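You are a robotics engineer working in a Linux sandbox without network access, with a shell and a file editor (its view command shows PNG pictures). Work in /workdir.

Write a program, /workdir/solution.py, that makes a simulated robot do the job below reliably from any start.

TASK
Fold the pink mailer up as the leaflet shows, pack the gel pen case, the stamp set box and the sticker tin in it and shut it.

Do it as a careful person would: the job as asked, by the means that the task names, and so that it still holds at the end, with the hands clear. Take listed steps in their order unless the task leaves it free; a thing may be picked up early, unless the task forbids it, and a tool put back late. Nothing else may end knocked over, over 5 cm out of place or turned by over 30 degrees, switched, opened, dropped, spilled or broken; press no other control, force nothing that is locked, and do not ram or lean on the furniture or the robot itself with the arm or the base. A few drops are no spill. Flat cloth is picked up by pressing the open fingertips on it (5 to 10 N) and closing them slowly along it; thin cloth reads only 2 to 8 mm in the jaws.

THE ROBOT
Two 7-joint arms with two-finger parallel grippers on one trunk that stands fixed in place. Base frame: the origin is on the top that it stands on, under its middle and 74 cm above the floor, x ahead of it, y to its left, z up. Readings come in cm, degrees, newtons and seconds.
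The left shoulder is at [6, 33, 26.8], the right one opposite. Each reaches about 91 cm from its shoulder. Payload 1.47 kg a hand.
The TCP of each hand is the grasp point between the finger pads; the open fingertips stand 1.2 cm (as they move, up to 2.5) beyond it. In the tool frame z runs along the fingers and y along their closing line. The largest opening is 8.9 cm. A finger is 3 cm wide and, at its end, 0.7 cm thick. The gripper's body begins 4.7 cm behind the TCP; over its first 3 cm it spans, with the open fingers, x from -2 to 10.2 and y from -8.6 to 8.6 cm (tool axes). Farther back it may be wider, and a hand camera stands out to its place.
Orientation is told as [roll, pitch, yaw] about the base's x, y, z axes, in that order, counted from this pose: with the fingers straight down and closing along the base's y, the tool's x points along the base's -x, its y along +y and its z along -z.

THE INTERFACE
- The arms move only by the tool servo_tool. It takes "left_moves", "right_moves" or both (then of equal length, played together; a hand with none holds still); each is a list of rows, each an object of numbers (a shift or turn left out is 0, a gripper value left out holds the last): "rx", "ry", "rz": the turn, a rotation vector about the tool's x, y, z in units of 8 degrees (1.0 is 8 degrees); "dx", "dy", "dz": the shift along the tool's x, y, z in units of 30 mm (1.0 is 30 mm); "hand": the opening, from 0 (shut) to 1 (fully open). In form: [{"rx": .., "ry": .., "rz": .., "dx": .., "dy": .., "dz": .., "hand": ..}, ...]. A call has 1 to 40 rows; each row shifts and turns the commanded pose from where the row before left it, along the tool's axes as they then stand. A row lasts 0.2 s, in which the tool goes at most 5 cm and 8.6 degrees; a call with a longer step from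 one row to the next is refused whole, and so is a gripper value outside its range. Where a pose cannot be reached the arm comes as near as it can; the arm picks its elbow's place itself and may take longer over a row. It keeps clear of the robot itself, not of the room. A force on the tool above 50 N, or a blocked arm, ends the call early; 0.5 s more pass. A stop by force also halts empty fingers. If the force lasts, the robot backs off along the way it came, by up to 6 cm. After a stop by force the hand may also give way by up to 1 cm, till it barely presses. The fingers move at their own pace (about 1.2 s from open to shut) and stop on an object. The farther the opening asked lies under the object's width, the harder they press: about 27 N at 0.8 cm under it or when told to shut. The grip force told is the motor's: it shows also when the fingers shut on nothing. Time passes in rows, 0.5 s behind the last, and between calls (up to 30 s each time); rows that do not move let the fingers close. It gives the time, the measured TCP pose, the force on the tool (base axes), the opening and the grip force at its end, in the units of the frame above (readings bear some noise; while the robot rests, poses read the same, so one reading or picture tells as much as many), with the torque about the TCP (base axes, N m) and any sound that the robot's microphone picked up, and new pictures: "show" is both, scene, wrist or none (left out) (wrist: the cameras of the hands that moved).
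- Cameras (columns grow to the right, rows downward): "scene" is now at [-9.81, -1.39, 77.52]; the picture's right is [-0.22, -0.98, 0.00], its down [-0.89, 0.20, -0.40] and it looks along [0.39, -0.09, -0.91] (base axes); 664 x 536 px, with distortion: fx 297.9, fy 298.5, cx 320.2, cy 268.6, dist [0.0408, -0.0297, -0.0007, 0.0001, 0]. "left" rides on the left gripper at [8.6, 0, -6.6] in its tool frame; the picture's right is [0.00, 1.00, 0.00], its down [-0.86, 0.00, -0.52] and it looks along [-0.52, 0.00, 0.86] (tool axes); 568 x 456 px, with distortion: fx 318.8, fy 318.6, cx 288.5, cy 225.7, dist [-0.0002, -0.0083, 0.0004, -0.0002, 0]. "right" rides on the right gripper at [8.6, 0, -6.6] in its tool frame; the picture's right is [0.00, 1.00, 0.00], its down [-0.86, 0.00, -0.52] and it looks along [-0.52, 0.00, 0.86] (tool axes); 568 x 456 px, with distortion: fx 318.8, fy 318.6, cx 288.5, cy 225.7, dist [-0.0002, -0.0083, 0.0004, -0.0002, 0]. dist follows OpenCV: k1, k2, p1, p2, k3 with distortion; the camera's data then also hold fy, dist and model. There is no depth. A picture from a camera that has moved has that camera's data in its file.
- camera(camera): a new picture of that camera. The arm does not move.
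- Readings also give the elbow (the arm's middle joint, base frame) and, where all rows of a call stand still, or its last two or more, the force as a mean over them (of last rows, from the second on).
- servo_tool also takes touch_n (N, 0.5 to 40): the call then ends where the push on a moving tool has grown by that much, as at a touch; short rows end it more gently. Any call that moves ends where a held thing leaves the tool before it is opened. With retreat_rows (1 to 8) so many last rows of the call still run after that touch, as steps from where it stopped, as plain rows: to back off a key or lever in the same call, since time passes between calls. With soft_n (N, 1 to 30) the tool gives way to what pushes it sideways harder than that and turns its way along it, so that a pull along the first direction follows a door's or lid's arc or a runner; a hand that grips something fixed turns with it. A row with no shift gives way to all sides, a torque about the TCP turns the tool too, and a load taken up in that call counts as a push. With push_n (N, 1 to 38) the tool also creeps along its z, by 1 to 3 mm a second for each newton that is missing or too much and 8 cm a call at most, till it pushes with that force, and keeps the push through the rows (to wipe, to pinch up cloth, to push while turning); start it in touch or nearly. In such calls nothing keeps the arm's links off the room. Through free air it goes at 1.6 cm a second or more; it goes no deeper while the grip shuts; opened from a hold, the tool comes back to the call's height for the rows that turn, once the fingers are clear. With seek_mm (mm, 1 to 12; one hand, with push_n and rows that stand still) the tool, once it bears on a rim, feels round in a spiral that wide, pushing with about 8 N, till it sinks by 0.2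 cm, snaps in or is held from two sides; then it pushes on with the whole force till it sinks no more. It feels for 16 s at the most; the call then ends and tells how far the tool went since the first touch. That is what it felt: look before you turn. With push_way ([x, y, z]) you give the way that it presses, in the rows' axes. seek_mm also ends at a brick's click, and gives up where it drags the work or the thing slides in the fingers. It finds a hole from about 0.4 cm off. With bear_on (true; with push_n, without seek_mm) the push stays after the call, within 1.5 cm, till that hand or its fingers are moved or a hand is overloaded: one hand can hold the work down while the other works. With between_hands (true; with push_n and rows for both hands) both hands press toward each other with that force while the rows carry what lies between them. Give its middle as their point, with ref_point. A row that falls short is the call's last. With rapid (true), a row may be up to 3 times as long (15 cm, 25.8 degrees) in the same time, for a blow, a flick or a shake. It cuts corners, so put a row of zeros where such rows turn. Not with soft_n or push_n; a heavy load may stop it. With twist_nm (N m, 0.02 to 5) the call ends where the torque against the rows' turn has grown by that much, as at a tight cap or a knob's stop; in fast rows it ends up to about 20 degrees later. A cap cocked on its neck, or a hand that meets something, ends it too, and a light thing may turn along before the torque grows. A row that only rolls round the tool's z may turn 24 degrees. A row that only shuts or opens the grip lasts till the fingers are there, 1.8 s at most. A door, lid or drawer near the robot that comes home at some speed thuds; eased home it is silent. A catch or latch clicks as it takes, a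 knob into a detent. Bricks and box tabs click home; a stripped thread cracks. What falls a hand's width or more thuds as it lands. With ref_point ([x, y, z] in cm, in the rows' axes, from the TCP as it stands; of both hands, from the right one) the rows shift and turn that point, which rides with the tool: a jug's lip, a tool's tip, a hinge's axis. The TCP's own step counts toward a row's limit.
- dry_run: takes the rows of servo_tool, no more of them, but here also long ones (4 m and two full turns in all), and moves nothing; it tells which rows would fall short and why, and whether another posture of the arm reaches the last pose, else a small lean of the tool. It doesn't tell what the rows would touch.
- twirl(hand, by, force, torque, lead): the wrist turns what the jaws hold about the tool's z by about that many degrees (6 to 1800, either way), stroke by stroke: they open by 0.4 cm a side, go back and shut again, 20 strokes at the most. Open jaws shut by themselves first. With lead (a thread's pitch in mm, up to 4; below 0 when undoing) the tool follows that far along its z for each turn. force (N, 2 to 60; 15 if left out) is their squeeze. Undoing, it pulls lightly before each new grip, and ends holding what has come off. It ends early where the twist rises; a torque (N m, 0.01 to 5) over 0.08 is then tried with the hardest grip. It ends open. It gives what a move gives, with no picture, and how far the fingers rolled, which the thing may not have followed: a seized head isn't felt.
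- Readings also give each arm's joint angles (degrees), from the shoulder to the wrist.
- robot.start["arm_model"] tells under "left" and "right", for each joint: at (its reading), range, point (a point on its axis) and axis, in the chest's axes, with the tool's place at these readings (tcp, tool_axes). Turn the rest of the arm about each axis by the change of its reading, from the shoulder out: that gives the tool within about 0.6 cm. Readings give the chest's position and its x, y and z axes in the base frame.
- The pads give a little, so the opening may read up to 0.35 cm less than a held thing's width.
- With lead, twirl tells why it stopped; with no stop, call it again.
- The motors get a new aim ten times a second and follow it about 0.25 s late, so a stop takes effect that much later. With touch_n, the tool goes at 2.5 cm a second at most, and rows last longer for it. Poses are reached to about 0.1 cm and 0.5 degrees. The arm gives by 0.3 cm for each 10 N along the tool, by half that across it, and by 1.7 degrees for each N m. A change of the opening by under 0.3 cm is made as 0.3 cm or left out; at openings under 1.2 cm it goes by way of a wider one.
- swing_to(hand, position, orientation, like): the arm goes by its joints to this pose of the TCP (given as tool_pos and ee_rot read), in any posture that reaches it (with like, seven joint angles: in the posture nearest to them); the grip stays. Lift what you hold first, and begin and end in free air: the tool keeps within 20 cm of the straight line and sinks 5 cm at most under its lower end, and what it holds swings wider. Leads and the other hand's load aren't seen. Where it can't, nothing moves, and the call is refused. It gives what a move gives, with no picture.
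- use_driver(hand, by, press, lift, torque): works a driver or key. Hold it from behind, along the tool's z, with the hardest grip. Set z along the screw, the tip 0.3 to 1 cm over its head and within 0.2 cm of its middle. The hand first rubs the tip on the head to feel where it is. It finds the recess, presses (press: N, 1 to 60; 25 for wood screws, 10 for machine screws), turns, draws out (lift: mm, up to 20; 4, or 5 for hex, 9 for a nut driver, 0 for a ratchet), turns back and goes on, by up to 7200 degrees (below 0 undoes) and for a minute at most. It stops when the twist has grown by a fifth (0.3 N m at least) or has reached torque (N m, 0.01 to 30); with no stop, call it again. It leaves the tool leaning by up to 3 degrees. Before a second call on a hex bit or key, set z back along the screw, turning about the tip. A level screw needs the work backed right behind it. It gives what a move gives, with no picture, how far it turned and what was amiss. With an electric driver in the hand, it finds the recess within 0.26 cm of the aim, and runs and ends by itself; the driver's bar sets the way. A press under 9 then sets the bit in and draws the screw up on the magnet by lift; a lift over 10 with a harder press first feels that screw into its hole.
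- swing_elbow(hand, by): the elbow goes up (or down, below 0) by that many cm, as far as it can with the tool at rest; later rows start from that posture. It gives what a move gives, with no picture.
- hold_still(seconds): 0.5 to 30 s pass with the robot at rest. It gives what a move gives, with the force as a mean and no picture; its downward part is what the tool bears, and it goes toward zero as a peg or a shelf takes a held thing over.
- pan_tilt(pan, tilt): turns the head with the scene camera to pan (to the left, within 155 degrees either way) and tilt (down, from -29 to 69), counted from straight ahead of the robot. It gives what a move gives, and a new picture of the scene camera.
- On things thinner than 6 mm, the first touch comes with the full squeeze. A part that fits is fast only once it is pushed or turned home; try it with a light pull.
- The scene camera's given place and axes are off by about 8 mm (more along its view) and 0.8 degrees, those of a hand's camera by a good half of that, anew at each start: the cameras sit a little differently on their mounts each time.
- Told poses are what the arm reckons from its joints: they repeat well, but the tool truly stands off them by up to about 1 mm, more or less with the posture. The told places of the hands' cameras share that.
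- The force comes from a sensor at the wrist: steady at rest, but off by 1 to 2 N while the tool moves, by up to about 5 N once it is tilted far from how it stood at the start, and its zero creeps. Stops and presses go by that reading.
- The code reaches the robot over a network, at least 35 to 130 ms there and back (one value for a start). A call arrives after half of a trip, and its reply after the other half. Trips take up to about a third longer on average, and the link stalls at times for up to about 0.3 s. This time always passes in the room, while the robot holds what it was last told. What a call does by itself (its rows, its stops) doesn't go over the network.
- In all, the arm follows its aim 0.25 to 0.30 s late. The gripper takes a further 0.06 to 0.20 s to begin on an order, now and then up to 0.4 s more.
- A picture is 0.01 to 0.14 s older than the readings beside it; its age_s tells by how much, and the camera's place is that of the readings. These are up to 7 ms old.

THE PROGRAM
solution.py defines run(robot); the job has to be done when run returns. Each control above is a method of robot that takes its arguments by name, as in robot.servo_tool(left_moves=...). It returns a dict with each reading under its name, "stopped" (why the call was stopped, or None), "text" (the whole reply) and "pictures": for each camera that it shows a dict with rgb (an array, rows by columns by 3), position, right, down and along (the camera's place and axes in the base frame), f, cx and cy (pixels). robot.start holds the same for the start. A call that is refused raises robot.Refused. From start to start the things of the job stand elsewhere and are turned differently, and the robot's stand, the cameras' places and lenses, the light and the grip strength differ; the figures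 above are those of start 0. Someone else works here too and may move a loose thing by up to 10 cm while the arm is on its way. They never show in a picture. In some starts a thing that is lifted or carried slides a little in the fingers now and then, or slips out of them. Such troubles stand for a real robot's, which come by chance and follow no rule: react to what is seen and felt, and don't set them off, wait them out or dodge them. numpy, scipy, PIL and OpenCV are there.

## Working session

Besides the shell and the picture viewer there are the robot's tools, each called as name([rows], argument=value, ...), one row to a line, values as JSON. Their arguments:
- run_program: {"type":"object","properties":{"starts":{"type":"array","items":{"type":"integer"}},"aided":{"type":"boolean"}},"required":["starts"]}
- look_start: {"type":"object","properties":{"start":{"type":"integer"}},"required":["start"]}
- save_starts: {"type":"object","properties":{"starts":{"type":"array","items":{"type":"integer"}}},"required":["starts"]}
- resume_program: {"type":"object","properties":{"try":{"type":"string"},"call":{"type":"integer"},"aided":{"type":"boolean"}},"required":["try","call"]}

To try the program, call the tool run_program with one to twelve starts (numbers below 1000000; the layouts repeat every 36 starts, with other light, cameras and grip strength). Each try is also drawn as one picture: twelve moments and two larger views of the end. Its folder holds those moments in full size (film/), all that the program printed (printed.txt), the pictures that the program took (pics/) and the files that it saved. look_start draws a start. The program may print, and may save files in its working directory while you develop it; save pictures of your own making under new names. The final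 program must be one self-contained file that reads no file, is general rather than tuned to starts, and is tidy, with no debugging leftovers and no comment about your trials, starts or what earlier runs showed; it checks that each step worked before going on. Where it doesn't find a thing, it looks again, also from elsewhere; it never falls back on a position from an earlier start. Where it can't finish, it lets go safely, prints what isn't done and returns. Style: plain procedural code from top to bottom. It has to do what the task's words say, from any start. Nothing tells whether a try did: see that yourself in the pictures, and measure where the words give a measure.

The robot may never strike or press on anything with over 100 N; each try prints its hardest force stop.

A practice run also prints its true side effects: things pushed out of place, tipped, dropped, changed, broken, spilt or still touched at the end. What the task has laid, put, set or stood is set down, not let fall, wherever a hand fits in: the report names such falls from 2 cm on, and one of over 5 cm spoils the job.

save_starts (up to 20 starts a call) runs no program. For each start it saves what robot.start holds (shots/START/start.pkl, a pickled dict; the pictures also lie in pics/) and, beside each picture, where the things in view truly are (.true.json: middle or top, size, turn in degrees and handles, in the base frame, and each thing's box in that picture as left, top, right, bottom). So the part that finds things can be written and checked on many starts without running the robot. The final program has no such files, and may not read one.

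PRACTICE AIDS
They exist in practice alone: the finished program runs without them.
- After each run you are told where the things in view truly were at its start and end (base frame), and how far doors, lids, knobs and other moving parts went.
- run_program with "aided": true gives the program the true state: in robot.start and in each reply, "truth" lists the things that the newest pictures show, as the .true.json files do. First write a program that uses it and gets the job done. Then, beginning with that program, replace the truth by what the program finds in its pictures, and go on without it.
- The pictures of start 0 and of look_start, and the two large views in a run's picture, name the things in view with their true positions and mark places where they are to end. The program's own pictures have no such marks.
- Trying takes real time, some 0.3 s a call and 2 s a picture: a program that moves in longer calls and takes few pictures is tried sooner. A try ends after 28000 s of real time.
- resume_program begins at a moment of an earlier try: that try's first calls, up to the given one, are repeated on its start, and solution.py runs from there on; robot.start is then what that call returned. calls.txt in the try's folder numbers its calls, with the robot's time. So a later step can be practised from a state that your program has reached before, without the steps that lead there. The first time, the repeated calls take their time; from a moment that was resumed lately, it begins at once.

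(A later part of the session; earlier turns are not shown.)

run_program(starts=[589386,559,371332,139751,633948,815836,673325,723193,962492,516582,499500,834646], aided=true)

```text
start 589386: the program ran to its end; ended at 702 s after 373 calls; force stops 0; side effects: none; picture: runs/119_start589386/film.png
truly, at the start (base frame, cm): pink mailer middle [35.4, -51.0, 0.2], turned 59.0 degrees; gel pen case middle [18.0, -21.5, 1.4], turned -175.0 degrees; pink mailer inside top [35.1, -50.8, 0.3], turned 59.0 degrees; stamp set box middle [17.2, -13.0, 1.5], turned -175.0 degrees; sticker tin middle [16.5, -4.6, 1.4], turned -175.0 degrees; pink mailer back wall middle [27.6, -46.3, 0.2], turned to -0.0 degrees (shut 90.0, open 0.0); pink mailer right back ear middle [33.8, -36.2, 0.2], turned to 0.0 degrees (shut 90.0, open 0.0); pink mailer right outer wall middle [42.1, -39.8, 0.2], turned to -0.0 degrees (shut 90.0, open 0.0); pink mailer right wall top middle [43.9, -36.7, 0.2], turned to -0.0 degrees (shut 90.0, open 0.0); pink mailer lid middle [19.9, -41.7, 0.2], turned to -0.0 degrees (shut 90.0, open 0.0); pink mailer front wall middle [43.2, -55.6, 0.2], turned to 0.0 degrees (shut 90.0, open 0.0); pink mailer right lid wing middle [25.5, -32.3, 0.2], turned to 0.0 degrees (shut 90.0, open 0.0); pink mailer right front ear middle [49.2, -45.4, 0.2], turned to -0.0 degrees (shut 90.0, open 0.0); pink mailer left back ear middle [21.7, -56.5, 0.2], turned to 0.0 degrees (shut 90.0, open 0.0); pink mailer left outer wall middle [28.8, -62.1, 0.2], turned to -0.0 degrees (shut 90.0, open 0.0); pink mailer right inner wall middle [45.8, -33.6, 0.2], turned to 0.0 degrees (shut 90.0, open 0.0)
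truly, at the end (base frame, cm): pink mailer middle [42.3, -40.4, 0.2], turned 99.0 degrees; stamp set box middle [43.1, -40.2, 2.8], turned -79.0 degrees; sticker tin middle [43.0, -40.1, 4.4], turned 99.0 degrees; pink mailer right wall top middle [40.8, -31.2, 6.9], turned to 85.5 degrees (shut 90.0, open 0.0); pink mailer right lid wing middle [40.8, -32.2, 4.4], turned to 93.9 degrees (shut 90.0, open 0.0); pink mailer right inner wall middle [40.9, -31.6, 3.6], turned to 93.9 degrees (shut 90.0, open 0.0); pink mailer lid middle [42.1, -40.4, 6.9], turned to 90.5 degrees (shut 90.0, open 0.0); pink mailer right outer wall middle [40.8, -30.9, 3.5], turned to 89.6 degrees (shut 90.0, open 0.0); pink mailer tuck flap middle [47.6, -39.5, 3.9], turned to 89.1 degrees (shut 90.0, open 0.0); pink mailer front wall middle [48.0, -39.5, 3.5], turned to 90.5 degrees (shut 90.0, open 0.0); pink mailer back wall middle [36.6, -41.3, 3.5], turned to 89.4 degrees (shut 90.0, open 0.0); pink mailer left wall top middle [43.8, -49.5, 6.9], turned to 87.7 degrees (shut 90.0, open 0.0); pink mailer left outer wall middle [43.9, -49.9, 3.5], turned to 89.6 degrees (shut 90.0, open 0.0); pink mailer left lid wing middle [43.4, -48.4, 4.4], turned to 98.9 degrees (shut 90.0, open 0.0); pink mailer left inner wall middle [43.8, -49.2, 3.6], turned to 91.7 degrees (shut 90.0, open 0.0); pink mailer left front ear middle [46.9, -49.0, 3.3], turned to 89.5 degrees (shut 90.0, open 0.0)
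truly, parts that move: pink mailer back wall turns from 90 (shut) to 0 (open) degrees: -0 at the start, -0 to 137.6 on the way, 89.4 at the end; pink mailer right back ear turns from 90 (shut) to 0 (open) degrees: 0 at the start, 0 to 159.5 on the way, 89.5 at the end; pink mailer right outer wall turns from 90 (shut) to 0 (open) degrees: -0 at the start, -1.9 to 90.4 on the way, 89.6 at the end; pink mailer right wall top turns from 90 (shut) to 0 (open) degrees: -0 at the start, -0.1 to 86.8 on the way, 85.5 at the end; pink mailer lid turns from 90 (shut) to 0 (open) degrees: -0 at the start, -38.3 to 90.9 on the way, 90.5 at the end; pink mailer front wall turns from 90 (shut) to 0 (open) degrees: 0 at the start, -44.1 to 91.1 on the way, 90.5 at the end; pink mailer right lid wing turns from 90 (shut) to 0 (open) degrees: 0 at the start, 0 to 163.4 on the way, 93.9 at the end; pink mailer right front ear turns from 90 (shut) to 0 (open) degrees: -0 at the start, -0 to 163.5 on the way, 89.5 at the end
Done: the mailer is folded, packed and shut.

start 559: the program ran to its end; ended at 736 s after 391 calls; force stops 0; side effects: none; picture: runs/119_start559/film.png
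truly, at the start (base frame, cm): pink mailer middle [43.7, -56.6, 0.2], turned 87.0 degrees; gel pen case middle [34.6, -27.1, 1.4], turned -117.0 degrees; pink mailer inside top [43.3, -56.6, 0.3], turned 87.0 degrees; stamp set box middle [27.0, -23.3, 1.5], turned -117.0 degrees; sticker tin middle [19.5, -19.4, 1.4], turned -117.0 degrees; pink mailer back wall middle [34.6, -56.2, 0.2], turned to -0.0 degrees (shut 90.0, open 0.0); pink mailer right back ear middle [35.3, -44.4, 0.2], turned to 0.0 degrees (shut 90.0, open 0.0); pink mailer right outer wall middle [44.3, -43.7, 0.2], turned to -0.0 degrees (shut 90.0, open 0.0); pink mailer lid middle [25.6, -55.8, 0.2], turned to -0.0 degrees (shut 90.0, open 0.0); pink mailer right lid wing middle [26.1, -44.8, 0.2], turned to 0.0 degrees (shut 90.0, open 0.0); pink mailer right wall top middle [44.4, -40.0, 0.2], turned to 0.0 degrees (shut 90.0, open 0.0); pink mailer left back ear middle [34.2, -68.0, 0.2], turned to 0.0 degrees (shut 90.0, open 0.0); pink mailer front wall middle [52.7, -57.0, 0.2], turned to 0.0 degrees (shut 90.0, open 0.0); pink mailer right inner wall middle [44.6, -36.4, 0.2], turned to 0.0 degrees (shut 90.0, open 0.0); pink mailer right front ear middle [53.2, -45.2, 0.2], turned to -0.0 degrees (shut 90.0, open 0.0); pink mailer left lid wing middle [25.1, -66.7, 0.2], turned to 0.0 degrees (shut 90.0, open 0.0)
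truly, at the end (base frame, cm): pink mailer middle [54.5, -28.4, 0.2], turned 88.0 degrees; pink mailer inside top [54.1, -28.4, 0.3], turned 88.0 degrees; stamp set box middle [55.2, -28.4, 2.8], turned 88.0 degrees; sticker tin middle [54.7, -28.5, 4.4], turned 88.0 degrees; pink mailer right wall top middle [54.8, -19.2, 6.8], turned to 91.8 degrees (shut 90.0, open 0.0); pink mailer right lid wing middle [54.6, -20.3, 4.3], turned to 96.6 degrees (shut 90.0, open 0.0); pink mailer right outer wall middle [54.8, -18.8, 3.5], turned to 89.6 degrees (shut 90.0, open 0.0); pink mailer right inner wall middle [54.8, -19.6, 3.5], turned to 87.6 degrees (shut 90.0, open 0.0); pink mailer lid middle [54.3, -28.4, 6.8], turned to 91.1 degrees (shut 90.0, open 0.0); pink mailer tuck flap middle [59.9, -28.6, 3.7], turned to 88.5 degrees (shut 90.0, open 0.0); pink mailer back wall middle [48.8, -28.3, 3.5], turned to 89.4 degrees (shut 90.0, open 0.0); pink mailer front wall middle [60.3, -28.6, 3.5], turned to 90.3 degrees (shut 90.0, open 0.0); pink mailer left wall top middle [54.3, -37.7, 6.8], turned to 91.9 degrees (shut 90.0, open 0.0); pink mailer left outer wall middle [54.3, -38.0, 3.5], turned to 89.6 degrees (shut 90.0, open 0.0); pink mailer left lid wing middle [54.1, -36.5, 4.4], turned to 99.8 degrees (shut 90.0, open 0.0); pink mailer left inner wall middle [54.3, -37.3, 3.5], turned to 87.5 degrees (shut 90.0, open 0.0)
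truly, parts that move: pink mailer back wall turns from 90 (shut) to 0 (open) degrees: -0 at the start, -0 to 137.2 on the way, 89.4 at the end; pink mailer right back ear turns from 90 (shut) to 0 (open) degrees: 0 at the start, 0 to 158.4 on the way, 89.5 at the end; pink mailer right outer wall turns from 90 (shut) to 0 (open) degrees: -0 at the start, -1.6 to 90.4 on the way, 89.6 at the end; pink mailer lid turns from 90 (shut) to 0 (open) degrees: -0 at the start, -40.2 to 91.4 on the way, 91.1 at the end; pink mailer right lid wing turns from 90 (shut) to 0 (open) degrees: 0 at the start, 0 to 167 on the way, 96.6 at the end; pink mailer right wall top turns from 90 (shut) to 0 (open) degrees: 0 at the start, 0 to 94 on the way, 91.8 at the end; pink mailer left back ear turns from 90 (shut) to 0 (open) degrees: 0 at the start, -0.5 to 157.9 on the way, 89.5 at the end; pink mailer front wall turns from 90 (shut) to 0 (open) degrees: 0 at the start, -43 to 90.9 on the way, 90.3 at the end
Done: the mailer is folded, packed and shut.

start 371332: the program ran to its end; ended at 587 s after 320 calls; force stops 0; side effects: none; picture: runs/119_start371332/film.png
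truly, at the start (base frame, cm): pink mailer middle [36.3, -36.5, 0.2], turned 127.0 degrees; gel pen case middle [31.9, -6.4, 1.4], turned -100.0 degrees; pink mailer inside top [35.9, -36.7, 0.3], turned 127.0 degrees; stamp set box middle [23.6, -4.9, 1.5], turned -100.0 degrees; sticker tin middle [15.2, -3.4, 1.4], turned -100.0 degrees; pink mailer left wall top middle [46.2, -49.8, 0.2], turned to -0.0 degrees (shut 90.0, open 0.0); pink mailer left outer wall middle [44.0, -46.9, 0.2], turned to -0.0 degrees (shut 90.0, open 0.0); pink mailer left inner wall middle [48.3, -52.7, 0.2], turned to 0.0 degrees (shut 90.0, open 0.0); pink mailer left back ear middle [36.1, -51.3, 0.2], turned to 0.0 degrees (shut 90.0, open 0.0); pink mailer left front ear middle [50.5, -40.6, 0.2], turned to -0.0 degrees (shut 90.0, open 0.0); pink mailer back wall middle [28.9, -41.9, 0.2], turned to -0.0 degrees (shut 90.0, open 0.0); pink mailer front wall middle [43.5, -31.0, 0.2], turned to 0.0 degrees (shut 90.0, open 0.0); order board middle [23.6, -4.9, 0.3], turned -100.0 degrees; pink mailer right front ear middle [36.4, -21.6, 0.2], turned to -0.0 degrees (shut 90.0, open 0.0); pink mailer right inner wall middle [24.2, -20.2, 0.2], turned to 0.0 degrees (shut 90.0, open 0.0); pink mailer right wall top middle [26.3, -23.1, 0.2], turned to 0.0 degrees (shut 90.0, open 0.0)
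truly, at the end (base frame, cm): pink mailer middle [43.5, -31.3, 0.2], turned 91.0 degrees; gel pen case middle [44.7, -31.0, 1.1], turned 91.0 degrees; stamp set box middle [44.2, -31.1, 2.8], turned 90.0 degrees; sticker tin middle [43.6, -31.0, 4.4], turned 91.0 degrees; pink mailer right wall top middle [43.4, -22.0, 6.9], turned to 87.3 degrees (shut 90.0, open 0.0); pink mailer right lid wing middle [43.2, -23.2, 4.3], turned to 96.8 degrees (shut 90.0, open 0.0); pink mailer right inner wall middle [43.4, -22.4, 3.6], turned to 92.1 degrees (shut 90.0, open 0.0); pink mailer right outer wall middle [43.4, -21.7, 3.5], turned to 89.6 degrees (shut 90.0, open 0.0); pink mailer lid middle [43.3, -31.3, 6.8], turned to 91.3 degrees (shut 90.0, open 0.0); pink mailer tuck flap middle [48.9, -31.3, 3.7], turned to 88.2 degrees (shut 90.0, open 0.0); pink mailer back wall middle [37.7, -31.4, 3.5], turned to 89.5 degrees (shut 90.0, open 0.0); pink mailer front wall middle [49.2, -31.3, 3.5], turned to 90.4 degrees (shut 90.0, open 0.0); pink mailer left wall top middle [43.6, -40.6, 6.9], turned to 90.4 degrees (shut 90.0, open 0.0); pink mailer left outer wall middle [43.6, -40.9, 3.5], turned to 89.6 degrees (shut 90.0, open 0.0); pink mailer left lid wing middle [43.4, -39.4, 4.3], turned to 99.3 degrees (shut 90.0, open 0.0); pink mailer left inner wall middle [43.6, -40.2, 3.6], turned to 89.0 degrees (shut 90.0, open 0.0)
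truly, parts that move: pink mailer left wall top turns from 90 (shut) to 0 (open) degrees: -0 at the start, -0 to 92.1 on the way, 90.4 at the end; pink mailer left outer wall turns from 90 (shut) to 0 (open) degrees: -0 at the start, -2.3 to 90 on the way, 89.6 at the end; pink mailer left inner wall turns from 90 (shut) to 0 (open) degrees: 0 at the start, 0 to 108.7 on the way, 89 at the end; pink mailer left back ear turns from 90 (shut) to 0 (open) degrees: 0 at the start, -0.8 to 157.9 on the way, 89.5 at the end; pink mailer left front ear turns from 90 (shut) to 0 (open) degrees: -0 at the start, -0 to 166.3 on the way, 89.5 at the end; pink mailer back wall turns from 90 (shut) to 0 (open) degrees: -0 at the start, -0 to 137.9 on the way, 89.5 at the end; pink mailer front wall turns from 90 (shut) to 0 (open) degrees: 0 at the start, -45.5 to 111.6 on the way, 90.4 at the end; pink mailer right front ear turns from 90 (shut) to 0 (open) degrees: -0 at the start, -0 to 166.8 on the way, 89.5 at the end
Done: the mailer is folded, packed and shut.

start 139751: the program ran to its end; ended at 582 s after 312 calls; force stops 0; side effects: none; picture: runs/119_start139751/film.png
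truly, at the start (base frame, cm): pink mailer middle [24.8, -29.5, 0.2], turned 105.0 degrees; gel pen case middle [30.4, 24.0, 1.4], turned -26.0 degrees; pink mailer inside top [24.4, -29.6, 0.3], turned 105.0 degrees; stamp set box middle [26.8, 16.3, 1.5], turned -26.0 degrees; sticker tin middle [23.1, 8.6, 1.4], turned -26.0 degrees; pink mailer front wall middle [33.5, -27.2, 0.2], turned to 0.0 degrees (shut 90.0, open 0.0); order board middle [26.8, 16.3, 0.3], turned -26.0 degrees; pink mailer left front ear middle [36.4, -38.6, 0.2], turned to -0.0 degrees (shut 90.0, open 0.0); pink mailer right front ear middle [30.4, -15.8, 0.2], turned to -0.0 degrees (shut 90.0, open 0.0); pink mailer left outer wall middle [28.1, -42.0, 0.2], turned to -0.0 degrees (shut 90.0, open 0.0); pink mailer right outer wall middle [21.5, -17.0, 0.2], turned to -0.0 degrees (shut 90.0, open 0.0); pink mailer left wall top middle [29.0, -45.6, 0.2], turned to 0.0 degrees (shut 90.0, open 0.0); pink mailer back wall middle [15.9, -31.8, 0.2], turned to -0.0 degrees (shut 90.0, open 0.0); pink mailer right wall top middle [20.5, -13.4, 0.2], turned to 0.0 degrees (shut 90.0, open 0.0); pink mailer left inner wall middle [29.9, -49.1, 0.2], turned to 0.0 degrees (shut 90.0, open 0.0); pink mailer left back ear middle [19.1, -43.2, 0.2], turned to 0.0 degrees (shut 90.0, open 0.0)
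truly, at the end (base frame, cm): pink mailer middle [39.1, -25.8, 0.2], turned 89.0 degrees; stamp set box middle [39.8, -25.5, 2.8], turned 89.0 degrees; sticker tin middle [39.2, -25.6, 4.4], turned 89.0 degrees; pink mailer right wall top middle [39.3, -16.5, 6.9], turned to 89.2 degrees (shut 90.0, open 0.0); pink mailer right lid wing middle [39.1, -17.6, 4.3], turned to 96.2 degrees (shut 90.0, open 0.0); pink mailer lid middle [38.9, -25.8, 6.8], turned to 91.4 degrees (shut 90.0, open 0.0); pink mailer right outer wall middle [39.3, -16.2, 3.5], turned to 89.6 degrees (shut 90.0, open 0.0); pink mailer right inner wall middle [39.3, -16.9, 3.6], turned to 90.2 degrees (shut 90.0, open 0.0); pink mailer left wall top middle [38.9, -35.0, 6.8], turned to 91.2 degrees (shut 90.0, open 0.0); pink mailer tuck flap middle [44.5, -25.9, 3.7], turned to 88.2 degrees (shut 90.0, open 0.0); pink mailer front wall middle [44.9, -25.9, 3.5], turned to 90.3 degrees (shut 90.0, open 0.0); pink mailer back wall middle [33.3, -25.6, 3.5], turned to 89.5 degrees (shut 90.0, open 0.0); pink mailer left outer wall middle [38.9, -35.4, 3.5], turned to 89.6 degrees (shut 90.0, open 0.0); pink mailer left lid wing middle [38.7, -33.8, 4.3], turned to 98.8 degrees (shut 90.0, open 0.0); pink mailer left inner wall middle [38.9, -34.6, 3.5], turned to 88.2 degrees (shut 90.0, open 0.0); pink mailer left back ear middle [35.7, -35.0, 3.4], turned to 89.5 degrees (shut 90.0, open 0.0)
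truly, parts that move: pink mailer front wall turns from 90 (shut) to 0 (open) degrees: 0 at the start, -43.9 to 91.1 on the way, 90.3 at the end; pink mailer left front ear turns from 90 (shut) to 0 (open) degrees: -0 at the start, -0 to 162.6 on the way, 89.5 at the end; pink mailer right front ear turns from 90 (shut) to 0 (open) degrees: -0 at the start, -0 to 162.5 on the way, 89.5 at the end; pink mailer left outer wall turns from 90 (shut) to 0 (open) degrees: -0 at the start, -1.3 to 89.9 on the way, 89.6 at the end; pink mailer right outer wall turns from 90 (shut) to 0 (open) degrees: -0 at the start, -1.4 to 90.5 on the way, 89.6 at the end; pink mailer left wall top turns from 90 (shut) to 0 (open) degrees: 0 at the start, 0 to 92.4 on the way, 91.2 at the end; pink mailer back wall turns from 90 (shut) to 0 (open) degrees: -0 at the start, -0 to 137.1 on the way, 89.5 at the end; pink mailer right wall top turns from 90 (shut) to 0 (open) degrees: 0 at the start, 0 to 91.4 on the way, 89.2 at the end
Done: the mailer is folded, packed and shut.

start 633948: the program ran to its end; ended at 555 s after 306 calls; force stops 0; side effects: none; picture: runs/119_start633948/film.png
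truly, at the start (base frame, cm): pink mailer middle [28.1, -29.4, 0.2], turned 121.0 degrees; gel pen case middle [37.7, 8.0, 1.4], turned -112.0 degrees; pink mailer inside top [27.8, -29.6, 0.3], turned 121.0 degrees; stamp set box middle [29.8, 11.1, 1.5], turned -112.0 degrees; sticker tin middle [21.9, 14.3, 1.4], turned -112.0 degrees; pink mailer left wall top middle [36.8, -43.6, 0.2], turned to 0.0 degrees (shut 90.0, open 0.0); pink mailer left inner wall middle [38.7, -46.7, 0.2], turned to 0.0 degrees (shut 90.0, open 0.0); pink mailer left front ear middle [41.9, -34.8, 0.2], turned to -0.0 degrees (shut 90.0, open 0.0); pink mailer left outer wall middle [34.9, -40.4, 0.2], turned to -0.0 degrees (shut 90.0, open 0.0); pink mailer left back ear middle [26.6, -44.1, 0.2], turned to 0.0 degrees (shut 90.0, open 0.0); pink mailer front wall middle [35.9, -24.6, 0.2], turned to 0.0 degrees (shut 90.0, open 0.0); pink mailer back wall middle [20.3, -34.1, 0.2], turned to -0.0 degrees (shut 90.0, open 0.0); order board middle [29.8, 11.1, 0.3], turned -112.0 degrees; pink mailer lid middle [12.7, -38.8, 0.2], turned to -0.0 degrees (shut 90.0, open 0.0); pink mailer right front ear middle [29.6, -14.6, 0.2], turned to -0.0 degrees (shut 90.0, open 0.0); pink mailer right outer wall middle [21.4, -18.3, 0.2], turned to -0.0 degrees (shut 90.0, open 0.0)
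truly, at the end (base frame, cm): pink mailer middle [41.8, -30.5, 0.2], turned 94.0 degrees; gel pen case middle [43.0, -30.4, 1.1], turned 95.0 degrees; stamp set box middle [42.4, -30.5, 2.8], turned 95.0 degrees; sticker tin middle [41.8, -30.6, 4.4], turned -85.0 degrees; pink mailer right wall top middle [41.0, -21.3, 6.9], turned to 87.3 degrees (shut 90.0, open 0.0); pink mailer right lid wing middle [40.9, -22.4, 4.3], turned to 96.4 degrees (shut 90.0, open 0.0); pink mailer right inner wall middle [41.1, -21.7, 3.6], turned to 92.0 degrees (shut 90.0, open 0.0); pink mailer right outer wall middle [41.0, -21.0, 3.5], turned to 89.6 degrees (shut 90.0, open 0.0); pink mailer lid middle [41.6, -30.5, 6.8], turned to 91.4 degrees (shut 90.0, open 0.0); pink mailer tuck flap middle [47.2, -30.1, 3.7], turned to 88.2 degrees (shut 90.0, open 0.0); pink mailer back wall middle [36.0, -31.0, 3.5], turned to 89.6 degrees (shut 90.0, open 0.0); pink mailer left wall top middle [42.5, -39.8, 6.9], turned to 87.4 degrees (shut 90.0, open 0.0); pink mailer front wall middle [47.5, -30.1, 3.5], turned to 90.6 degrees (shut 90.0, open 0.0); pink mailer left outer wall middle [42.5, -40.1, 3.5], turned to 89.6 degrees (shut 90.0, open 0.0); pink mailer left lid wing middle [42.2, -38.6, 4.3], turned to 97.8 degrees (shut 90.0, open 0.0); pink mailer left inner wall middle [42.5, -39.4, 3.6], turned to 92.0 degrees (shut 90.0, open 0.0)
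truly, parts that move: pink mailer left wall top turns from 90 (shut) to 0 (open) degrees: 0 at the start, 0 to 88.1 on the way, 87.4 at the end; pink mailer left inner wall turns from 90 (shut) to 0 (open) degrees: 0 at the start, 0 to 108.3 on the way, 92 at the end; pink mailer left front ear turns from 90 (shut) to 0 (open) degrees: -0 at the start, -0 to 163.2 on the way, 89.5 at the end; pink mailer left outer wall turns from 90 (shut) to 0 (open) degrees: -0 at the start, -1.9 to 90 on the way, 89.6 at the end; pink mailer left back ear turns from 90 (shut) to 0 (open) degrees: 0 at the start, -0.4 to 158.8 on the way, 89.5 at the end; pink mailer front wall turns from 90 (shut) to 0 (open) degrees: 0 at the start, -41.8 to 91.1 on the way, 90.6 at the end; pink mailer back wall turns from 90 (shut) to 0 (open) degrees: -0 at the start, -0 to 136.9 on the way, 89.6 at the end; pink mailer lid turns from 90 (shut) to 0 (open) degrees: -0 at the start, -39.5 to 91.5 on the way, 91.4 at the end
Done: the mailer is folded, packed and shut.

start 815836: the program ran to its end; ended at 524 s after 291 calls; force stops 0; side effects: none; picture: runs/119_start815836/film.png
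truly, at the start (base frame, cm): pink mailer middle [26.1, -29.5, 0.2], turned 94.0 degrees; gel pen case middle [18.4, 18.7, 1.4], turned 37.0 degrees; pink mailer inside top [25.7, -29.6, 0.3], turned 94.0 degrees; stamp set box middle [23.5, 11.9, 1.5], turned 37.0 degrees; sticker tin middle [28.5, 5.0, 1.4], turned 37.0 degrees; pink mailer left front ear middle [35.9, -40.6, 0.2], turned to -0.0 degrees (shut 90.0, open 0.0); pink mailer left outer wall middle [27.1, -42.4, 0.2], turned to -0.0 degrees (shut 90.0, open 0.0); pink mailer front wall middle [35.1, -28.8, 0.2], turned to 0.0 degrees (shut 90.0, open 0.0); pink mailer left wall top middle [27.4, -46.1, 0.2], turned to 0.0 degrees (shut 90.0, open 0.0); pink mailer left inner wall middle [27.6, -49.7, 0.2], turned to 0.0 degrees (shut 90.0, open 0.0); pink mailer right front ear middle [34.1, -17.1, 0.2], turned to -0.0 degrees (shut 90.0, open 0.0); pink mailer back wall middle [17.0, -30.2, 0.2], turned to -0.0 degrees (shut 90.0, open 0.0); pink mailer right outer wall middle [25.1, -16.6, 0.2], turned to -0.0 degrees (shut 90.0, open 0.0); pink mailer right inner wall middle [24.5, -9.3, 0.2], turned to 0.0 degrees (shut 90.0, open 0.0); order board middle [23.5, 11.9, 0.3], turned 37.0 degrees; pink mailer right wall top middle [24.8, -12.9, 0.2], turned to 0.0 degrees (shut 90.0, open 0.0)
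truly, at the end (base frame, cm): pink mailer middle [37.3, -27.4, 0.2], turned 89.0 degrees; gel pen case middle [38.3, -27.5, 1.1], turned 89.0 degrees; pink mailer inside top [36.9, -27.4, 0.3], turned 89.0 degrees; stamp set box middle [37.8, -27.4, 2.8], turned 89.0 degrees; sticker tin middle [37.3, -27.5, 4.4], turned 89.0 degrees; pink mailer right wall top middle [37.4, -18.1, 6.9], turned to 88.0 degrees (shut 90.0, open 0.0); pink mailer right lid wing middle [37.2, -19.2, 4.2], turned to 96.0 degrees (shut 90.0, open 0.0); pink mailer lid middle [37.1, -27.4, 6.7], turned to 91.5 degrees (shut 90.0, open 0.0); pink mailer right inner wall middle [37.4, -18.5, 3.6], turned to 91.4 degrees (shut 90.0, open 0.0); pink mailer right outer wall middle [37.4, -17.8, 3.5], turned to 89.6 degrees (shut 90.0, open 0.0); pink mailer left wall top middle [37.2, -36.7, 6.9], turned to 87.8 degrees (shut 90.0, open 0.0); pink mailer tuck flap middle [42.7, -27.5, 3.6], turned to 88.1 degrees (shut 90.0, open 0.0); pink mailer back wall middle [31.5, -27.3, 3.5], turned to 90.0 degrees (shut 90.0, open 0.0); pink mailer front wall middle [43.0, -27.5, 3.5], turned to 90.4 degrees (shut 90.0, open 0.0); pink mailer left outer wall middle [37.2, -37.0, 3.5], turned to 89.6 degrees (shut 90.0, open 0.0); pink mailer left lid wing middle [37.0, -35.5, 4.3], turned to 99.0 degrees (shut 90.0, open 0.0)
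truly, parts that move: pink mailer left front ear turns from 90 (shut) to 0 (open) degrees: -0 at the start, -0 to 160.7 on the way, 89.5 at the end; pink mailer left outer wall turns from 90 (shut) to 0 (open) degrees: -0 at the start, -1.6 to 89.9 on the way, 89.6 at the end; pink mailer front wall turns from 90 (shut) to 0 (open) degrees: 0 at the start, -44.6 to 91.1 on the way, 90.4 at the end; pink mailer left wall top turns from 90 (shut) to 0 (open) degrees: 0 at the start, 0 to 88.4 on the way, 87.8 at the end; pink mailer left inner wall turns from 90 (shut) to 0 (open) degrees: 0 at the start, 0 to 100.2 on the way, 91.6 at the end; pink mailer right front ear turns from 90 (shut) to 0 (open) degrees: -0 at the start, -0 to 164.3 on the way, 89.5 at the end; pink mailer back wall turns from 90 (shut) to 0 (open) degrees: -0 at the start, -0 to 137.4 on the way, 90 at the end; pink mailer right outer wall turns from 90 (shut) to 0 (open) degrees: -0 at the start, -1.4 to 90.4 on the way, 89.6 at the end
Done: the mailer is folded, packed and shut.

start 673325: the program ran to its end; ended at 591 s after 329 calls; force stops 0; side effects: none; picture: runs/119_start673325/film.png
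truly, at the start (base frame, cm): pink mailer middle [33.8, -47.5, 0.2], turned 55.0 degrees; gel pen case middle [29.9, -7.3, 1.4], turned -154.0 degrees; pink mailer inside top [33.5, -47.3, 0.3], turned 55.0 degrees; stamp set box middle [26.3, 0.3, 1.5], turned -154.0 degrees; sticker tin middle [22.6, 8.0, 1.4], turned -154.0 degrees; order board middle [26.3, 0.3, 0.3], turned -154.0 degrees; pink mailer front wall middle [41.3, -52.7, 0.2], turned to 0.0 degrees (shut 90.0, open 0.0); pink mailer left front ear middle [34.5, -62.3, 0.2], turned to -0.0 degrees (shut 90.0, open 0.0); pink mailer left outer wall middle [26.4, -58.2, 0.2], turned to -0.0 degrees (shut 90.0, open 0.0); pink mailer right inner wall middle [45.3, -30.8, 0.2], turned to 0.0 degrees (shut 90.0, open 0.0); pink mailer back wall middle [26.3, -42.3, 0.2], turned to -0.0 degrees (shut 90.0, open 0.0); pink mailer left wall top middle [24.3, -61.2, 0.2], turned to 0.0 degrees (shut 90.0, open 0.0); pink mailer left back ear middle [19.7, -52.1, 0.2], turned to 0.0 degrees (shut 90.0, open 0.0); pink mailer right front ear middle [47.9, -42.9, 0.2], turned to -0.0 degrees (shut 90.0, open 0.0); pink mailer right outer wall middle [41.1, -36.8, 0.2], turned to -0.0 degrees (shut 90.0, open 0.0); pink mailer right wall top middle [43.2, -33.8, 0.2], turned to 0.0 degrees (shut 90.0, open 0.0)
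truly, at the end (base frame, cm): pink mailer middle [38.1, -37.5, 0.2], turned 97.0 degrees; gel pen case middle [39.3, -37.6, 1.1], turned -82.0 degrees; pink mailer inside top [37.7, -37.5, 0.3], turned 97.0 degrees; stamp set box middle [38.7, -37.5, 2.8], turned -82.0 degrees; sticker tin middle [38.3, -37.8, 4.4], turned -83.0 degrees; pink mailer right wall top middle [36.9, -28.3, 6.9], turned to 83.1 degrees (shut 90.0, open 0.0); pink mailer right lid wing middle [36.9, -29.3, 4.2], turned to 94.3 degrees (shut 90.0, open 0.0); pink mailer lid middle [38.0, -37.5, 6.7], turned to 91.5 degrees (shut 90.0, open 0.0); pink mailer right inner wall middle [37.0, -28.6, 3.6], turned to 96.3 degrees (shut 90.0, open 0.0); pink mailer right outer wall middle [36.9, -27.9, 3.5], turned to 89.6 degrees (shut 90.0, open 0.0); pink mailer left wall top middle [39.3, -46.7, 6.9], turned to 82.1 degrees (shut 90.0, open 0.0); pink mailer tuck flap middle [43.5, -36.8, 3.6], turned to 88.1 degrees (shut 90.0, open 0.0); pink mailer front wall middle [43.8, -36.7, 3.5], turned to 90.4 degrees (shut 90.0, open 0.0); pink mailer back wall middle [32.4, -38.2, 3.5], turned to 90.0 degrees (shut 90.0, open 0.0); pink mailer left outer wall middle [39.4, -47.0, 3.5], turned to 89.6 degrees (shut 90.0, open 0.0); pink mailer left lid wing middle [39.0, -45.5, 4.3], turned to 98.3 degrees (shut 90.0, open 0.0)
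truly, parts that move: pink mailer front wall turns from 90 (shut) to 0 (open) degrees: 0 at the start, -44.2 to 91.1 on the way, 90.4 at the end; pink mailer left front ear turns from 90 (shut) to 0 (open) degrees: -0 at the start, -0 to 165.3 on the way, 89.5 at the end; pink mailer left outer wall turns from 90 (shut) to 0 (open) degrees: -0 at the start, -2 to 89.9 on the way, 89.6 at the end; pink mailer right inner wall turns from 90 (shut) to 0 (open) degrees: 0 at the start, 0 to 103.5 on the way, 96.3 at the end; pink mailer back wall turns from 90 (shut) to 0 (open) degrees: -0 at the start, -0 to 137.5 on the way, 90 at the end; pink mailer left wall top turns from 90 (shut) to 0 (open) degrees: 0 at the start, 0 to 82.1 on the way, 82.1 at the end; pink mailer left back ear turns from 90 (shut) to 0 (open) degrees: 0 at the start, -0.5 to 155.2 on the way, 89.5 at the end; pink mailer right front ear turns from 90 (shut) to 0 (open) degrees: -0 at the start, -0 to 165.9 on the way, 89.5 at the end
Done: the mailer is folded, packed and shut.

start 723193: the program ran to its end; ended at 590 s after 315 calls; force stops 0; side effects: none; picture: runs/119_start723193/film.png
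truly, at the start (base frame, cm): pink mailer middle [31.4, -20.0, 0.2], turned 94.0 degrees; gel pen case middle [14.9, 6.6, 1.4], turned 123.0 degrees; pink mailer inside top [31.0, -20.0, 0.3], turned 94.0 degrees; stamp set box middle [22.0, 11.2, 1.5], turned 123.0 degrees; sticker tin middle [29.1, 15.9, 1.4], turned 123.0 degrees; pink mailer left front ear middle [41.1, -31.2, 0.2], turned to -0.0 degrees (shut 90.0, open 0.0); pink mailer front wall middle [40.4, -19.4, 0.2], turned to 0.0 degrees (shut 90.0, open 0.0); pink mailer left outer wall middle [32.2, -32.9, 0.2], turned to -0.0 degrees (shut 90.0, open 0.0); pink mailer left wall top middle [32.5, -36.6, 0.2], turned to 0.0 degrees (shut 90.0, open 0.0); pink mailer left inner wall middle [32.7, -40.2, 0.2], turned to 0.0 degrees (shut 90.0, open 0.0); pink mailer left back ear middle [23.2, -32.4, 0.2], turned to 0.0 degrees (shut 90.0, open 0.0); pink mailer right front ear middle [39.5, -7.6, 0.2], turned to -0.0 degrees (shut 90.0, open 0.0); pink mailer right inner wall middle [30.0, 0.2, 0.2], turned to 0.0 degrees (shut 90.0, open 0.0); pink mailer back wall middle [22.3, -20.6, 0.2], turned to -0.0 degrees (shut 90.0, open 0.0); order board middle [22.0, 11.2, 0.3], turned 123.0 degrees; pink mailer right wall top middle [30.3, -3.4, 0.2], turned to 0.0 degrees (shut 90.0, open 0.0)
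truly, at the end (base frame, cm): pink mailer middle [38.7, -20.0, 0.2], turned 88.0 degrees; pink mailer inside top [38.3, -20.0, 0.3], turned 88.0 degrees; stamp set box middle [39.4, -19.8, 2.8], turned 87.0 degrees; sticker tin middle [38.9, -19.9, 4.4], turned 87.0 degrees; pink mailer right wall top middle [39.0, -10.8, 6.9], turned to 90.8 degrees (shut 90.0, open 0.0); pink mailer right lid wing middle [38.7, -11.8, 4.2], turned to 94.1 degrees (shut 90.0, open 0.0); pink mailer right outer wall middle [39.0, -10.4, 3.5], turned to 89.6 degrees (shut 90.0, open 0.0); pink mailer right inner wall middle [39.0, -11.2, 3.5], turned to 88.6 degrees (shut 90.0, open 0.0); pink mailer lid middle [38.5, -20.0, 6.7], turned to 91.5 degrees (shut 90.0, open 0.0); pink mailer tuck flap middle [44.1, -20.2, 3.5], turned to 88.1 degrees (shut 90.0, open 0.0); pink mailer left wall top middle [38.4, -29.3, 6.8], turned to 91.5 degrees (shut 90.0, open 0.0); pink mailer back wall middle [32.9, -19.9, 3.5], turned to 90.1 degrees (shut 90.0, open 0.0); pink mailer front wall middle [44.4, -20.2, 3.5], turned to 90.2 degrees (shut 90.0, open 0.0); pink mailer left outer wall middle [38.4, -29.6, 3.5], turned to 89.6 degrees (shut 90.0, open 0.0); pink mailer left lid wing middle [38.2, -28.1, 4.2], turned to 97.8 degrees (shut 90.0, open 0.0); pink mailer left inner wall middle [38.4, -28.9, 3.5], turned to 87.9 degrees (shut 90.0, open 0.0)
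truly, parts that move: pink mailer left front ear turns from 90 (shut) to 0 (open) degrees: -0 at the start, -0 to 165.7 on the way, 89.5 at the end; pink mailer front wall turns from 90 (shut) to 0 (open) degrees: 0 at the start, -43.2 to 91.1 on the way, 90.2 at the end; pink mailer left outer wall turns from 90 (shut) to 0 (open) degrees: -0 at the start, -1.3 to 90.1 on the way, 89.6 at the end; pink mailer left wall top turns from 90 (shut) to 0 (open) degrees: 0 at the start, 0 to 94.3 on the way, 91.5 at the end; pink mailer left inner wall turns from 90 (shut) to 0 (open) degrees: 0 at the start, 0 to 109.5 on the way, 87.9 at the end; pink mailer left back ear turns from 90 (shut) to 0 (open) degrees: 0 at the start, -0.5 to 158 on the way, 89.5 at the end; pink mailer right front ear turns from 90 (shut) to 0 (open) degrees: -0 at the start, -0 to 166.5 on the way, 89.5 at the end; pink mailer right inner wall turns from 90 (shut) to 0 (open) degrees: 0 at the start, 0 to 102.4 on the way, 88.6 at the end
Done: the mailer is folded, packed and shut.

start 962492: the program ran to its end; ended at 567 s after 306 calls; force stops 0; side effects: none; picture: runs/119_start962492/film.png
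truly, at the start (base frame, cm): pink mailer middle [39.6, -24.5, 0.2], turned 89.0 degrees; gel pen case middle [22.2, -2.8, 1.4], turned -179.0 degrees; pink mailer inside top [39.2, -24.5, 0.3], turned 89.0 degrees; stamp set box middle [22.0, 5.7, 1.5], turned -179.0 degrees; sticker tin middle [21.8, 14.2, 1.4], turned -179.0 degrees; pink mailer right inner wall middle [40.1, -4.3, 0.2], turned to 0.0 degrees (shut 90.0, open 0.0); pink mailer right wall top middle [40.0, -7.9, 0.2], turned to 0.0 degrees (shut 90.0, open 0.0); pink mailer right outer wall middle [39.9, -11.6, 0.2], turned to -0.0 degrees (shut 90.0, open 0.0); pink mailer right front ear middle [48.8, -13.0, 0.2], turned to -0.0 degrees (shut 90.0, open 0.0); pink mailer back wall middle [30.5, -24.3, 0.2], turned to -0.0 degrees (shut 90.0, open 0.0); pink mailer left outer wall middle [39.3, -37.5, 0.2], turned to -0.0 degrees (shut 90.0, open 0.0); pink mailer left back ear middle [30.3, -36.1, 0.2], turned to 0.0 degrees (shut 90.0, open 0.0); order board middle [22.0, 5.7, 0.3], turned -179.0 degrees; pink mailer right back ear middle [30.9, -12.5, 0.2], turned to 0.0 degrees (shut 90.0, open 0.0); pink mailer left wall top middle [39.2, -41.2, 0.2], turned to 0.0 degrees (shut 90.0, open 0.0); pink mailer front wall middle [48.6, -24.8, 0.2], turned to -0.0 degrees (shut 90.0, open 0.0)
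truly, at the end (base frame, cm): pink mailer middle [43.3, -25.2, 0.2], turned 89.0 degrees; pink mailer inside top [42.9, -25.2, 0.3], turned 89.0 degrees; stamp set box middle [44.1, -25.7, 2.8], turned -91.0 degrees; sticker tin middle [43.5, -25.9, 4.4], turned -91.0 degrees; pink mailer right wall top middle [43.4, -15.9, 6.9], turned to 86.7 degrees (shut 90.0, open 0.0); pink mailer right lid wing middle [43.2, -16.9, 4.4], turned to 94.2 degrees (shut 90.0, open 0.0); pink mailer lid middle [43.1, -25.2, 6.9], turned to 90.6 degrees (shut 90.0, open 0.0); pink mailer right inner wall middle [43.4, -16.3, 3.6], turned to 92.6 degrees (shut 90.0, open 0.0); pink mailer right outer wall middle [43.4, -15.6, 3.5], turned to 89.6 degrees (shut 90.0, open 0.0); pink mailer left wall top middle [43.2, -34.5, 6.9], turned to 86.6 degrees (shut 90.0, open 0.0); pink mailer tuck flap middle [48.7, -25.3, 3.9], turned to 89.0 degrees (shut 90.0, open 0.0); pink mailer front wall middle [49.0, -25.3, 3.5], turned to 90.5 degrees (shut 90.0, open 0.0); pink mailer back wall middle [37.5, -25.1, 3.5], turned to 89.4 degrees (shut 90.0, open 0.0); pink mailer left outer wall middle [43.2, -34.8, 3.5], turned to 89.6 degrees (shut 90.0, open 0.0); pink mailer left lid wing middle [43.0, -33.3, 4.4], turned to 97.4 degrees (shut 90.0, open 0.0); pink mailer left inner wall middle [43.2, -34.1, 3.6], turned to 92.8 degrees (shut 90.0, open 0.0)
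truly, parts that move: pink mailer right inner wall turns from 90 (shut) to 0 (open) degrees: 0 at the start, 0 to 109.2 on the way, 92.6 at the end; pink mailer right wall top turns from 90 (shut) to 0 (open) degrees: 0 at the start, 0 to 88.8 on the way, 86.7 at the end; pink mailer right outer wall turns from 90 (shut) to 0 (open) degrees: -0 at the start, -0.6 to 90.4 on the way, 89.6 at the end; pink mailer right front ear turns from 90 (shut) to 0 (open) degrees: -0 at the start, -0 to 165.8 on the way, 89.5 at the end; pink mailer back wall turns from 90 (shut) to 0 (open) degrees: -0 at the start, -0 to 137.3 on the way, 89.4 at the end; pink mailer left outer wall turns from 90 (shut) to 0 (open) degrees: -0 at the start, -1.9 to 89.9 on the way, 89.6 at the end; pink mailer left back ear turns from 90 (shut) to 0 (open) degrees: 0 at the start, -0.4 to 157.6 on the way, 89.5 at the end; pink mailer right back ear turns from 90 (shut) to 0 (open) degrees: 0 at the start, 0 to 159.1 on the way, 89.5 at the end
Done: the mailer is folded, packed and shut.

start 516582: the program ran to its end; ended at 544 s after 294 calls; force stops 0; side effects: none; picture: runs/119_start516582/film.png
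truly, at the start (base frame, cm): pink mailer middle [31.2, -28.4, 0.2], turned 89.0 degrees; gel pen case middle [14.2, 11.0, 1.4], turned 83.0 degrees; pink mailer inside top [30.8, -28.3, 0.3], turned 89.0 degrees; stamp set box middle [22.7, 10.0, 1.5], turned 83.0 degrees; sticker tin middle [31.1, 9.0, 1.4], turned 83.0 degrees; pink mailer left front ear middle [39.9, -40.4, 0.2], turned to -0.0 degrees (shut 90.0, open 0.0); pink mailer left wall top middle [30.9, -45.0, 0.2], turned to 0.0 degrees (shut 90.0, open 0.0); pink mailer left outer wall middle [31.0, -41.3, 0.2], turned to -0.0 degrees (shut 90.0, open 0.0); pink mailer left inner wall middle [30.8, -48.6, 0.2], turned to 0.0 degrees (shut 90.0, open 0.0); pink mailer front wall middle [40.3, -28.6, 0.2], turned to 0.0 degrees (shut 90.0, open 0.0); pink mailer right inner wall middle [31.7, -8.1, 0.2], turned to 0.0 degrees (shut 90.0, open 0.0); pink mailer right front ear middle [40.5, -16.7, 0.2], turned to -0.0 degrees (shut 90.0, open 0.0); pink mailer right wall top middle [31.6, -11.7, 0.2], turned to 0.0 degrees (shut 90.0, open 0.0); pink mailer right outer wall middle [31.5, -15.4, 0.2], turned to -0.0 degrees (shut 90.0, open 0.0); pink mailer left back ear middle [22.0, -40.0, 0.2], turned to 0.0 degrees (shut 90.0, open 0.0); order board middle [22.7, 10.0, 0.3], turned 83.0 degrees
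truly, at the end (base frame, cm): pink mailer middle [42.9, -29.5, 0.2], turned 87.0 degrees; gel pen case middle [44.1, -29.6, 1.1], turned 87.0 degrees; pink mailer inside top [42.5, -29.5, 0.3], turned 87.0 degrees; stamp set box middle [43.6, -29.7, 2.8], turned 86.0 degrees; sticker tin middle [43.1, -29.6, 4.4], turned 86.0 degrees; pink mailer right wall top middle [43.5, -20.3, 6.9], turned to 89.7 degrees (shut 90.0, open 0.0); pink mailer right lid wing middle [43.2, -21.4, 4.2], turned to 96.5 degrees (shut 90.0, open 0.0); pink mailer right outer wall middle [43.5, -20.0, 3.5], turned to 89.6 degrees (shut 90.0, open 0.0); pink mailer right inner wall middle [43.4, -20.7, 3.6], turned to 89.7 degrees (shut 90.0, open 0.0); pink mailer lid middle [42.8, -29.5, 6.7], turned to 91.5 degrees (shut 90.0, open 0.0); pink mailer tuck flap middle [48.4, -29.9, 3.5], turned to 88.1 degrees (shut 90.0, open 0.0); pink mailer back wall middle [37.2, -29.2, 3.5], turned to 90.2 degrees (shut 90.0, open 0.0); pink mailer front wall middle [48.7, -29.9, 3.5], turned to 90.2 degrees (shut 90.0, open 0.0); pink mailer left wall top middle [42.4, -38.8, 6.9], turned to 85.2 degrees (shut 90.0, open 0.0); pink mailer left outer wall middle [42.4, -39.1, 3.5], turned to 89.6 degrees (shut 90.0, open 0.0); pink mailer left lid wing middle [42.3, -37.7, 4.2], turned to 96.7 degrees (shut 90.0, open 0.0)
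truly, parts that move: pink mailer left front ear turns from 90 (shut) to 0 (open) degrees: -0 at the start, -0 to 163.2 on the way, 89.5 at the end; pink mailer left wall top turns from 90 (shut) to 0 (open) degrees: 0 at the start, 0 to 85.6 on the way, 85.2 at the end; pink mailer left outer wall turns from 90 (shut) to 0 (open) degrees: -0 at the start, -1.8 to 89.9 on the way, 89.6 at the end; pink mailer left inner wall turns from 90 (shut) to 0 (open) degrees: 0 at the start, 0 to 107.7 on the way, 94.2 at the end; pink mailer front wall turns from 90 (shut) to 0 (open) degrees: 0 at the start, -43.1 to 91 on the way, 90.2 at the end; pink mailer right inner wall turns from 90 (shut) to 0 (open) degrees: 0 at the start, 0 to 109.6 on the way, 89.7 at the end; pink mailer right front ear turns from 90 (shut) to 0 (open) degrees: -0 at the start, -0 to 165 on the way, 89.5 at the end; pink mailer right wall top turns from 90 (shut) to 0 (open) degrees: 0 at the start, 0 to 91.8 on the way, 89.7 at the end
Done: the mailer is folded, packed and shut.

start 499500: the program ran to its end; ended at 563 s after 303 calls; force stops 0; side effects: none; picture: runs/119_start499500/film.png
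truly, at the start (base frame, cm): pink mailer middle [28.9, -28.5, 0.2], turned 125.0 degrees; gel pen case middle [19.2, 17.6, 1.4], turned 33.0 degrees; pink mailer inside top [28.6, -28.7, 0.3], turned 125.0 degrees; stamp set box middle [23.9, 10.5, 1.5], turned 33.0 degrees; sticker tin middle [28.6, 3.4, 1.4], turned 33.0 degrees; pink mailer left wall top middle [38.4, -42.1, 0.2], turned to 0.0 degrees (shut 90.0, open 0.0); pink mailer left inner wall middle [40.5, -45.1, 0.2], turned to 0.0 degrees (shut 90.0, open 0.0); pink mailer left outer wall middle [36.3, -39.1, 0.2], turned to -0.0 degrees (shut 90.0, open 0.0); pink mailer left front ear middle [43.0, -33.0, 0.2], turned to -0.0 degrees (shut 90.0, open 0.0); pink mailer left back ear middle [28.3, -43.3, 0.2], turned to 0.0 degrees (shut 90.0, open 0.0); pink mailer front wall middle [36.4, -23.3, 0.2], turned to 0.0 degrees (shut 90.0, open 0.0); pink mailer back wall middle [21.4, -33.7, 0.2], turned to -0.0 degrees (shut 90.0, open 0.0); pink mailer right front ear middle [29.5, -13.7, 0.2], turned to -0.0 degrees (shut 90.0, open 0.0); order board middle [23.9, 10.5, 0.3], turned 33.0 degrees; pink mailer lid middle [14.1, -38.8, 0.2], turned to -0.0 degrees (shut 90.0, open 0.0); pink mailer right outer wall middle [21.5, -17.9, 0.2], turned to -0.0 degrees (shut 90.0, open 0.0)
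truly, at the end (base frame, cm): pink mailer middle [44.4, -28.7, 0.2], turned 92.0 degrees; gel pen case middle [45.6, -28.9, 1.1], turned 91.0 degrees; pink mailer inside top [44.0, -28.7, 0.3], turned 92.0 degrees; stamp set box middle [44.9, -28.9, 2.8], turned 91.0 degrees; sticker tin middle [44.3, -28.9, 4.4], turned 91.0 degrees; pink mailer right wall top middle [44.1, -19.5, 6.9], turned to 85.2 degrees (shut 90.0, open 0.0); pink mailer right lid wing middle [43.9, -20.5, 4.3], turned to 94.0 degrees (shut 90.0, open 0.0); pink mailer right inner wall middle [44.1, -19.8, 3.6], turned to 94.2 degrees (shut 90.0, open 0.0); pink mailer right outer wall middle [44.1, -19.1, 3.5], turned to 89.6 degrees (shut 90.0, open 0.0); pink mailer lid middle [44.2, -28.7, 6.8], turned to 91.2 degrees (shut 90.0, open 0.0); pink mailer tuck flap middle [49.8, -28.6, 3.7], turned to 88.3 degrees (shut 90.0, open 0.0); pink mailer front wall middle [50.1, -28.5, 3.5], turned to 90.6 degrees (shut 90.0, open 0.0); pink mailer back wall middle [38.6, -28.9, 3.5], turned to 89.4 degrees (shut 90.0, open 0.0); pink mailer left wall top middle [44.7, -38.0, 6.9], turned to 88.0 degrees (shut 90.0, open 0.0); pink mailer left outer wall middle [44.7, -38.3, 3.5], turned to 89.6 degrees (shut 90.0, open 0.0); pink mailer left lid wing middle [44.4, -36.9, 4.3], turned to 96.8 degrees (shut 90.0, open 0.0)
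truly, parts that move: pink mailer left wall top turns from 90 (shut) to 0 (open) degrees: 0 at the start, 0 to 89.1 on the way, 88 at the end; pink mailer left inner wall turns from 90 (shut) to 0 (open) degrees: 0 at the start, 0 to 107.9 on the way, 91.4 at the end; pink mailer left outer wall turns from 90 (shut) to 0 (open) degrees: -0 at the start, -1.9 to 90 on the way, 89.6 at the end; pink mailer left front ear turns from 90 (shut) to 0 (open) degrees: -0 at the start, -0 to 165.9 on the way, 89.5 at the end; pink mailer left back ear turns from 90 (shut) to 0 (open) degrees: 0 at the start, -0.7 to 157 on the way, 89.5 at the end; pink mailer front wall turns from 90 (shut) to 0 (open) degrees: 0 at the start, -43.8 to 91 on the way, 90.6 at the end; pink mailer back wall turns from 90 (shut) to 0 (open) degrees: -0 at the start, -0 to 137.3 on the way, 89.4 at the end; pink mailer right front ear turns from 90 (shut) to 0 (open) degrees: -0 at the start, -0 to 166.2 on the way, 89.5 at the end
Done: the mailer is folded, packed and shut.

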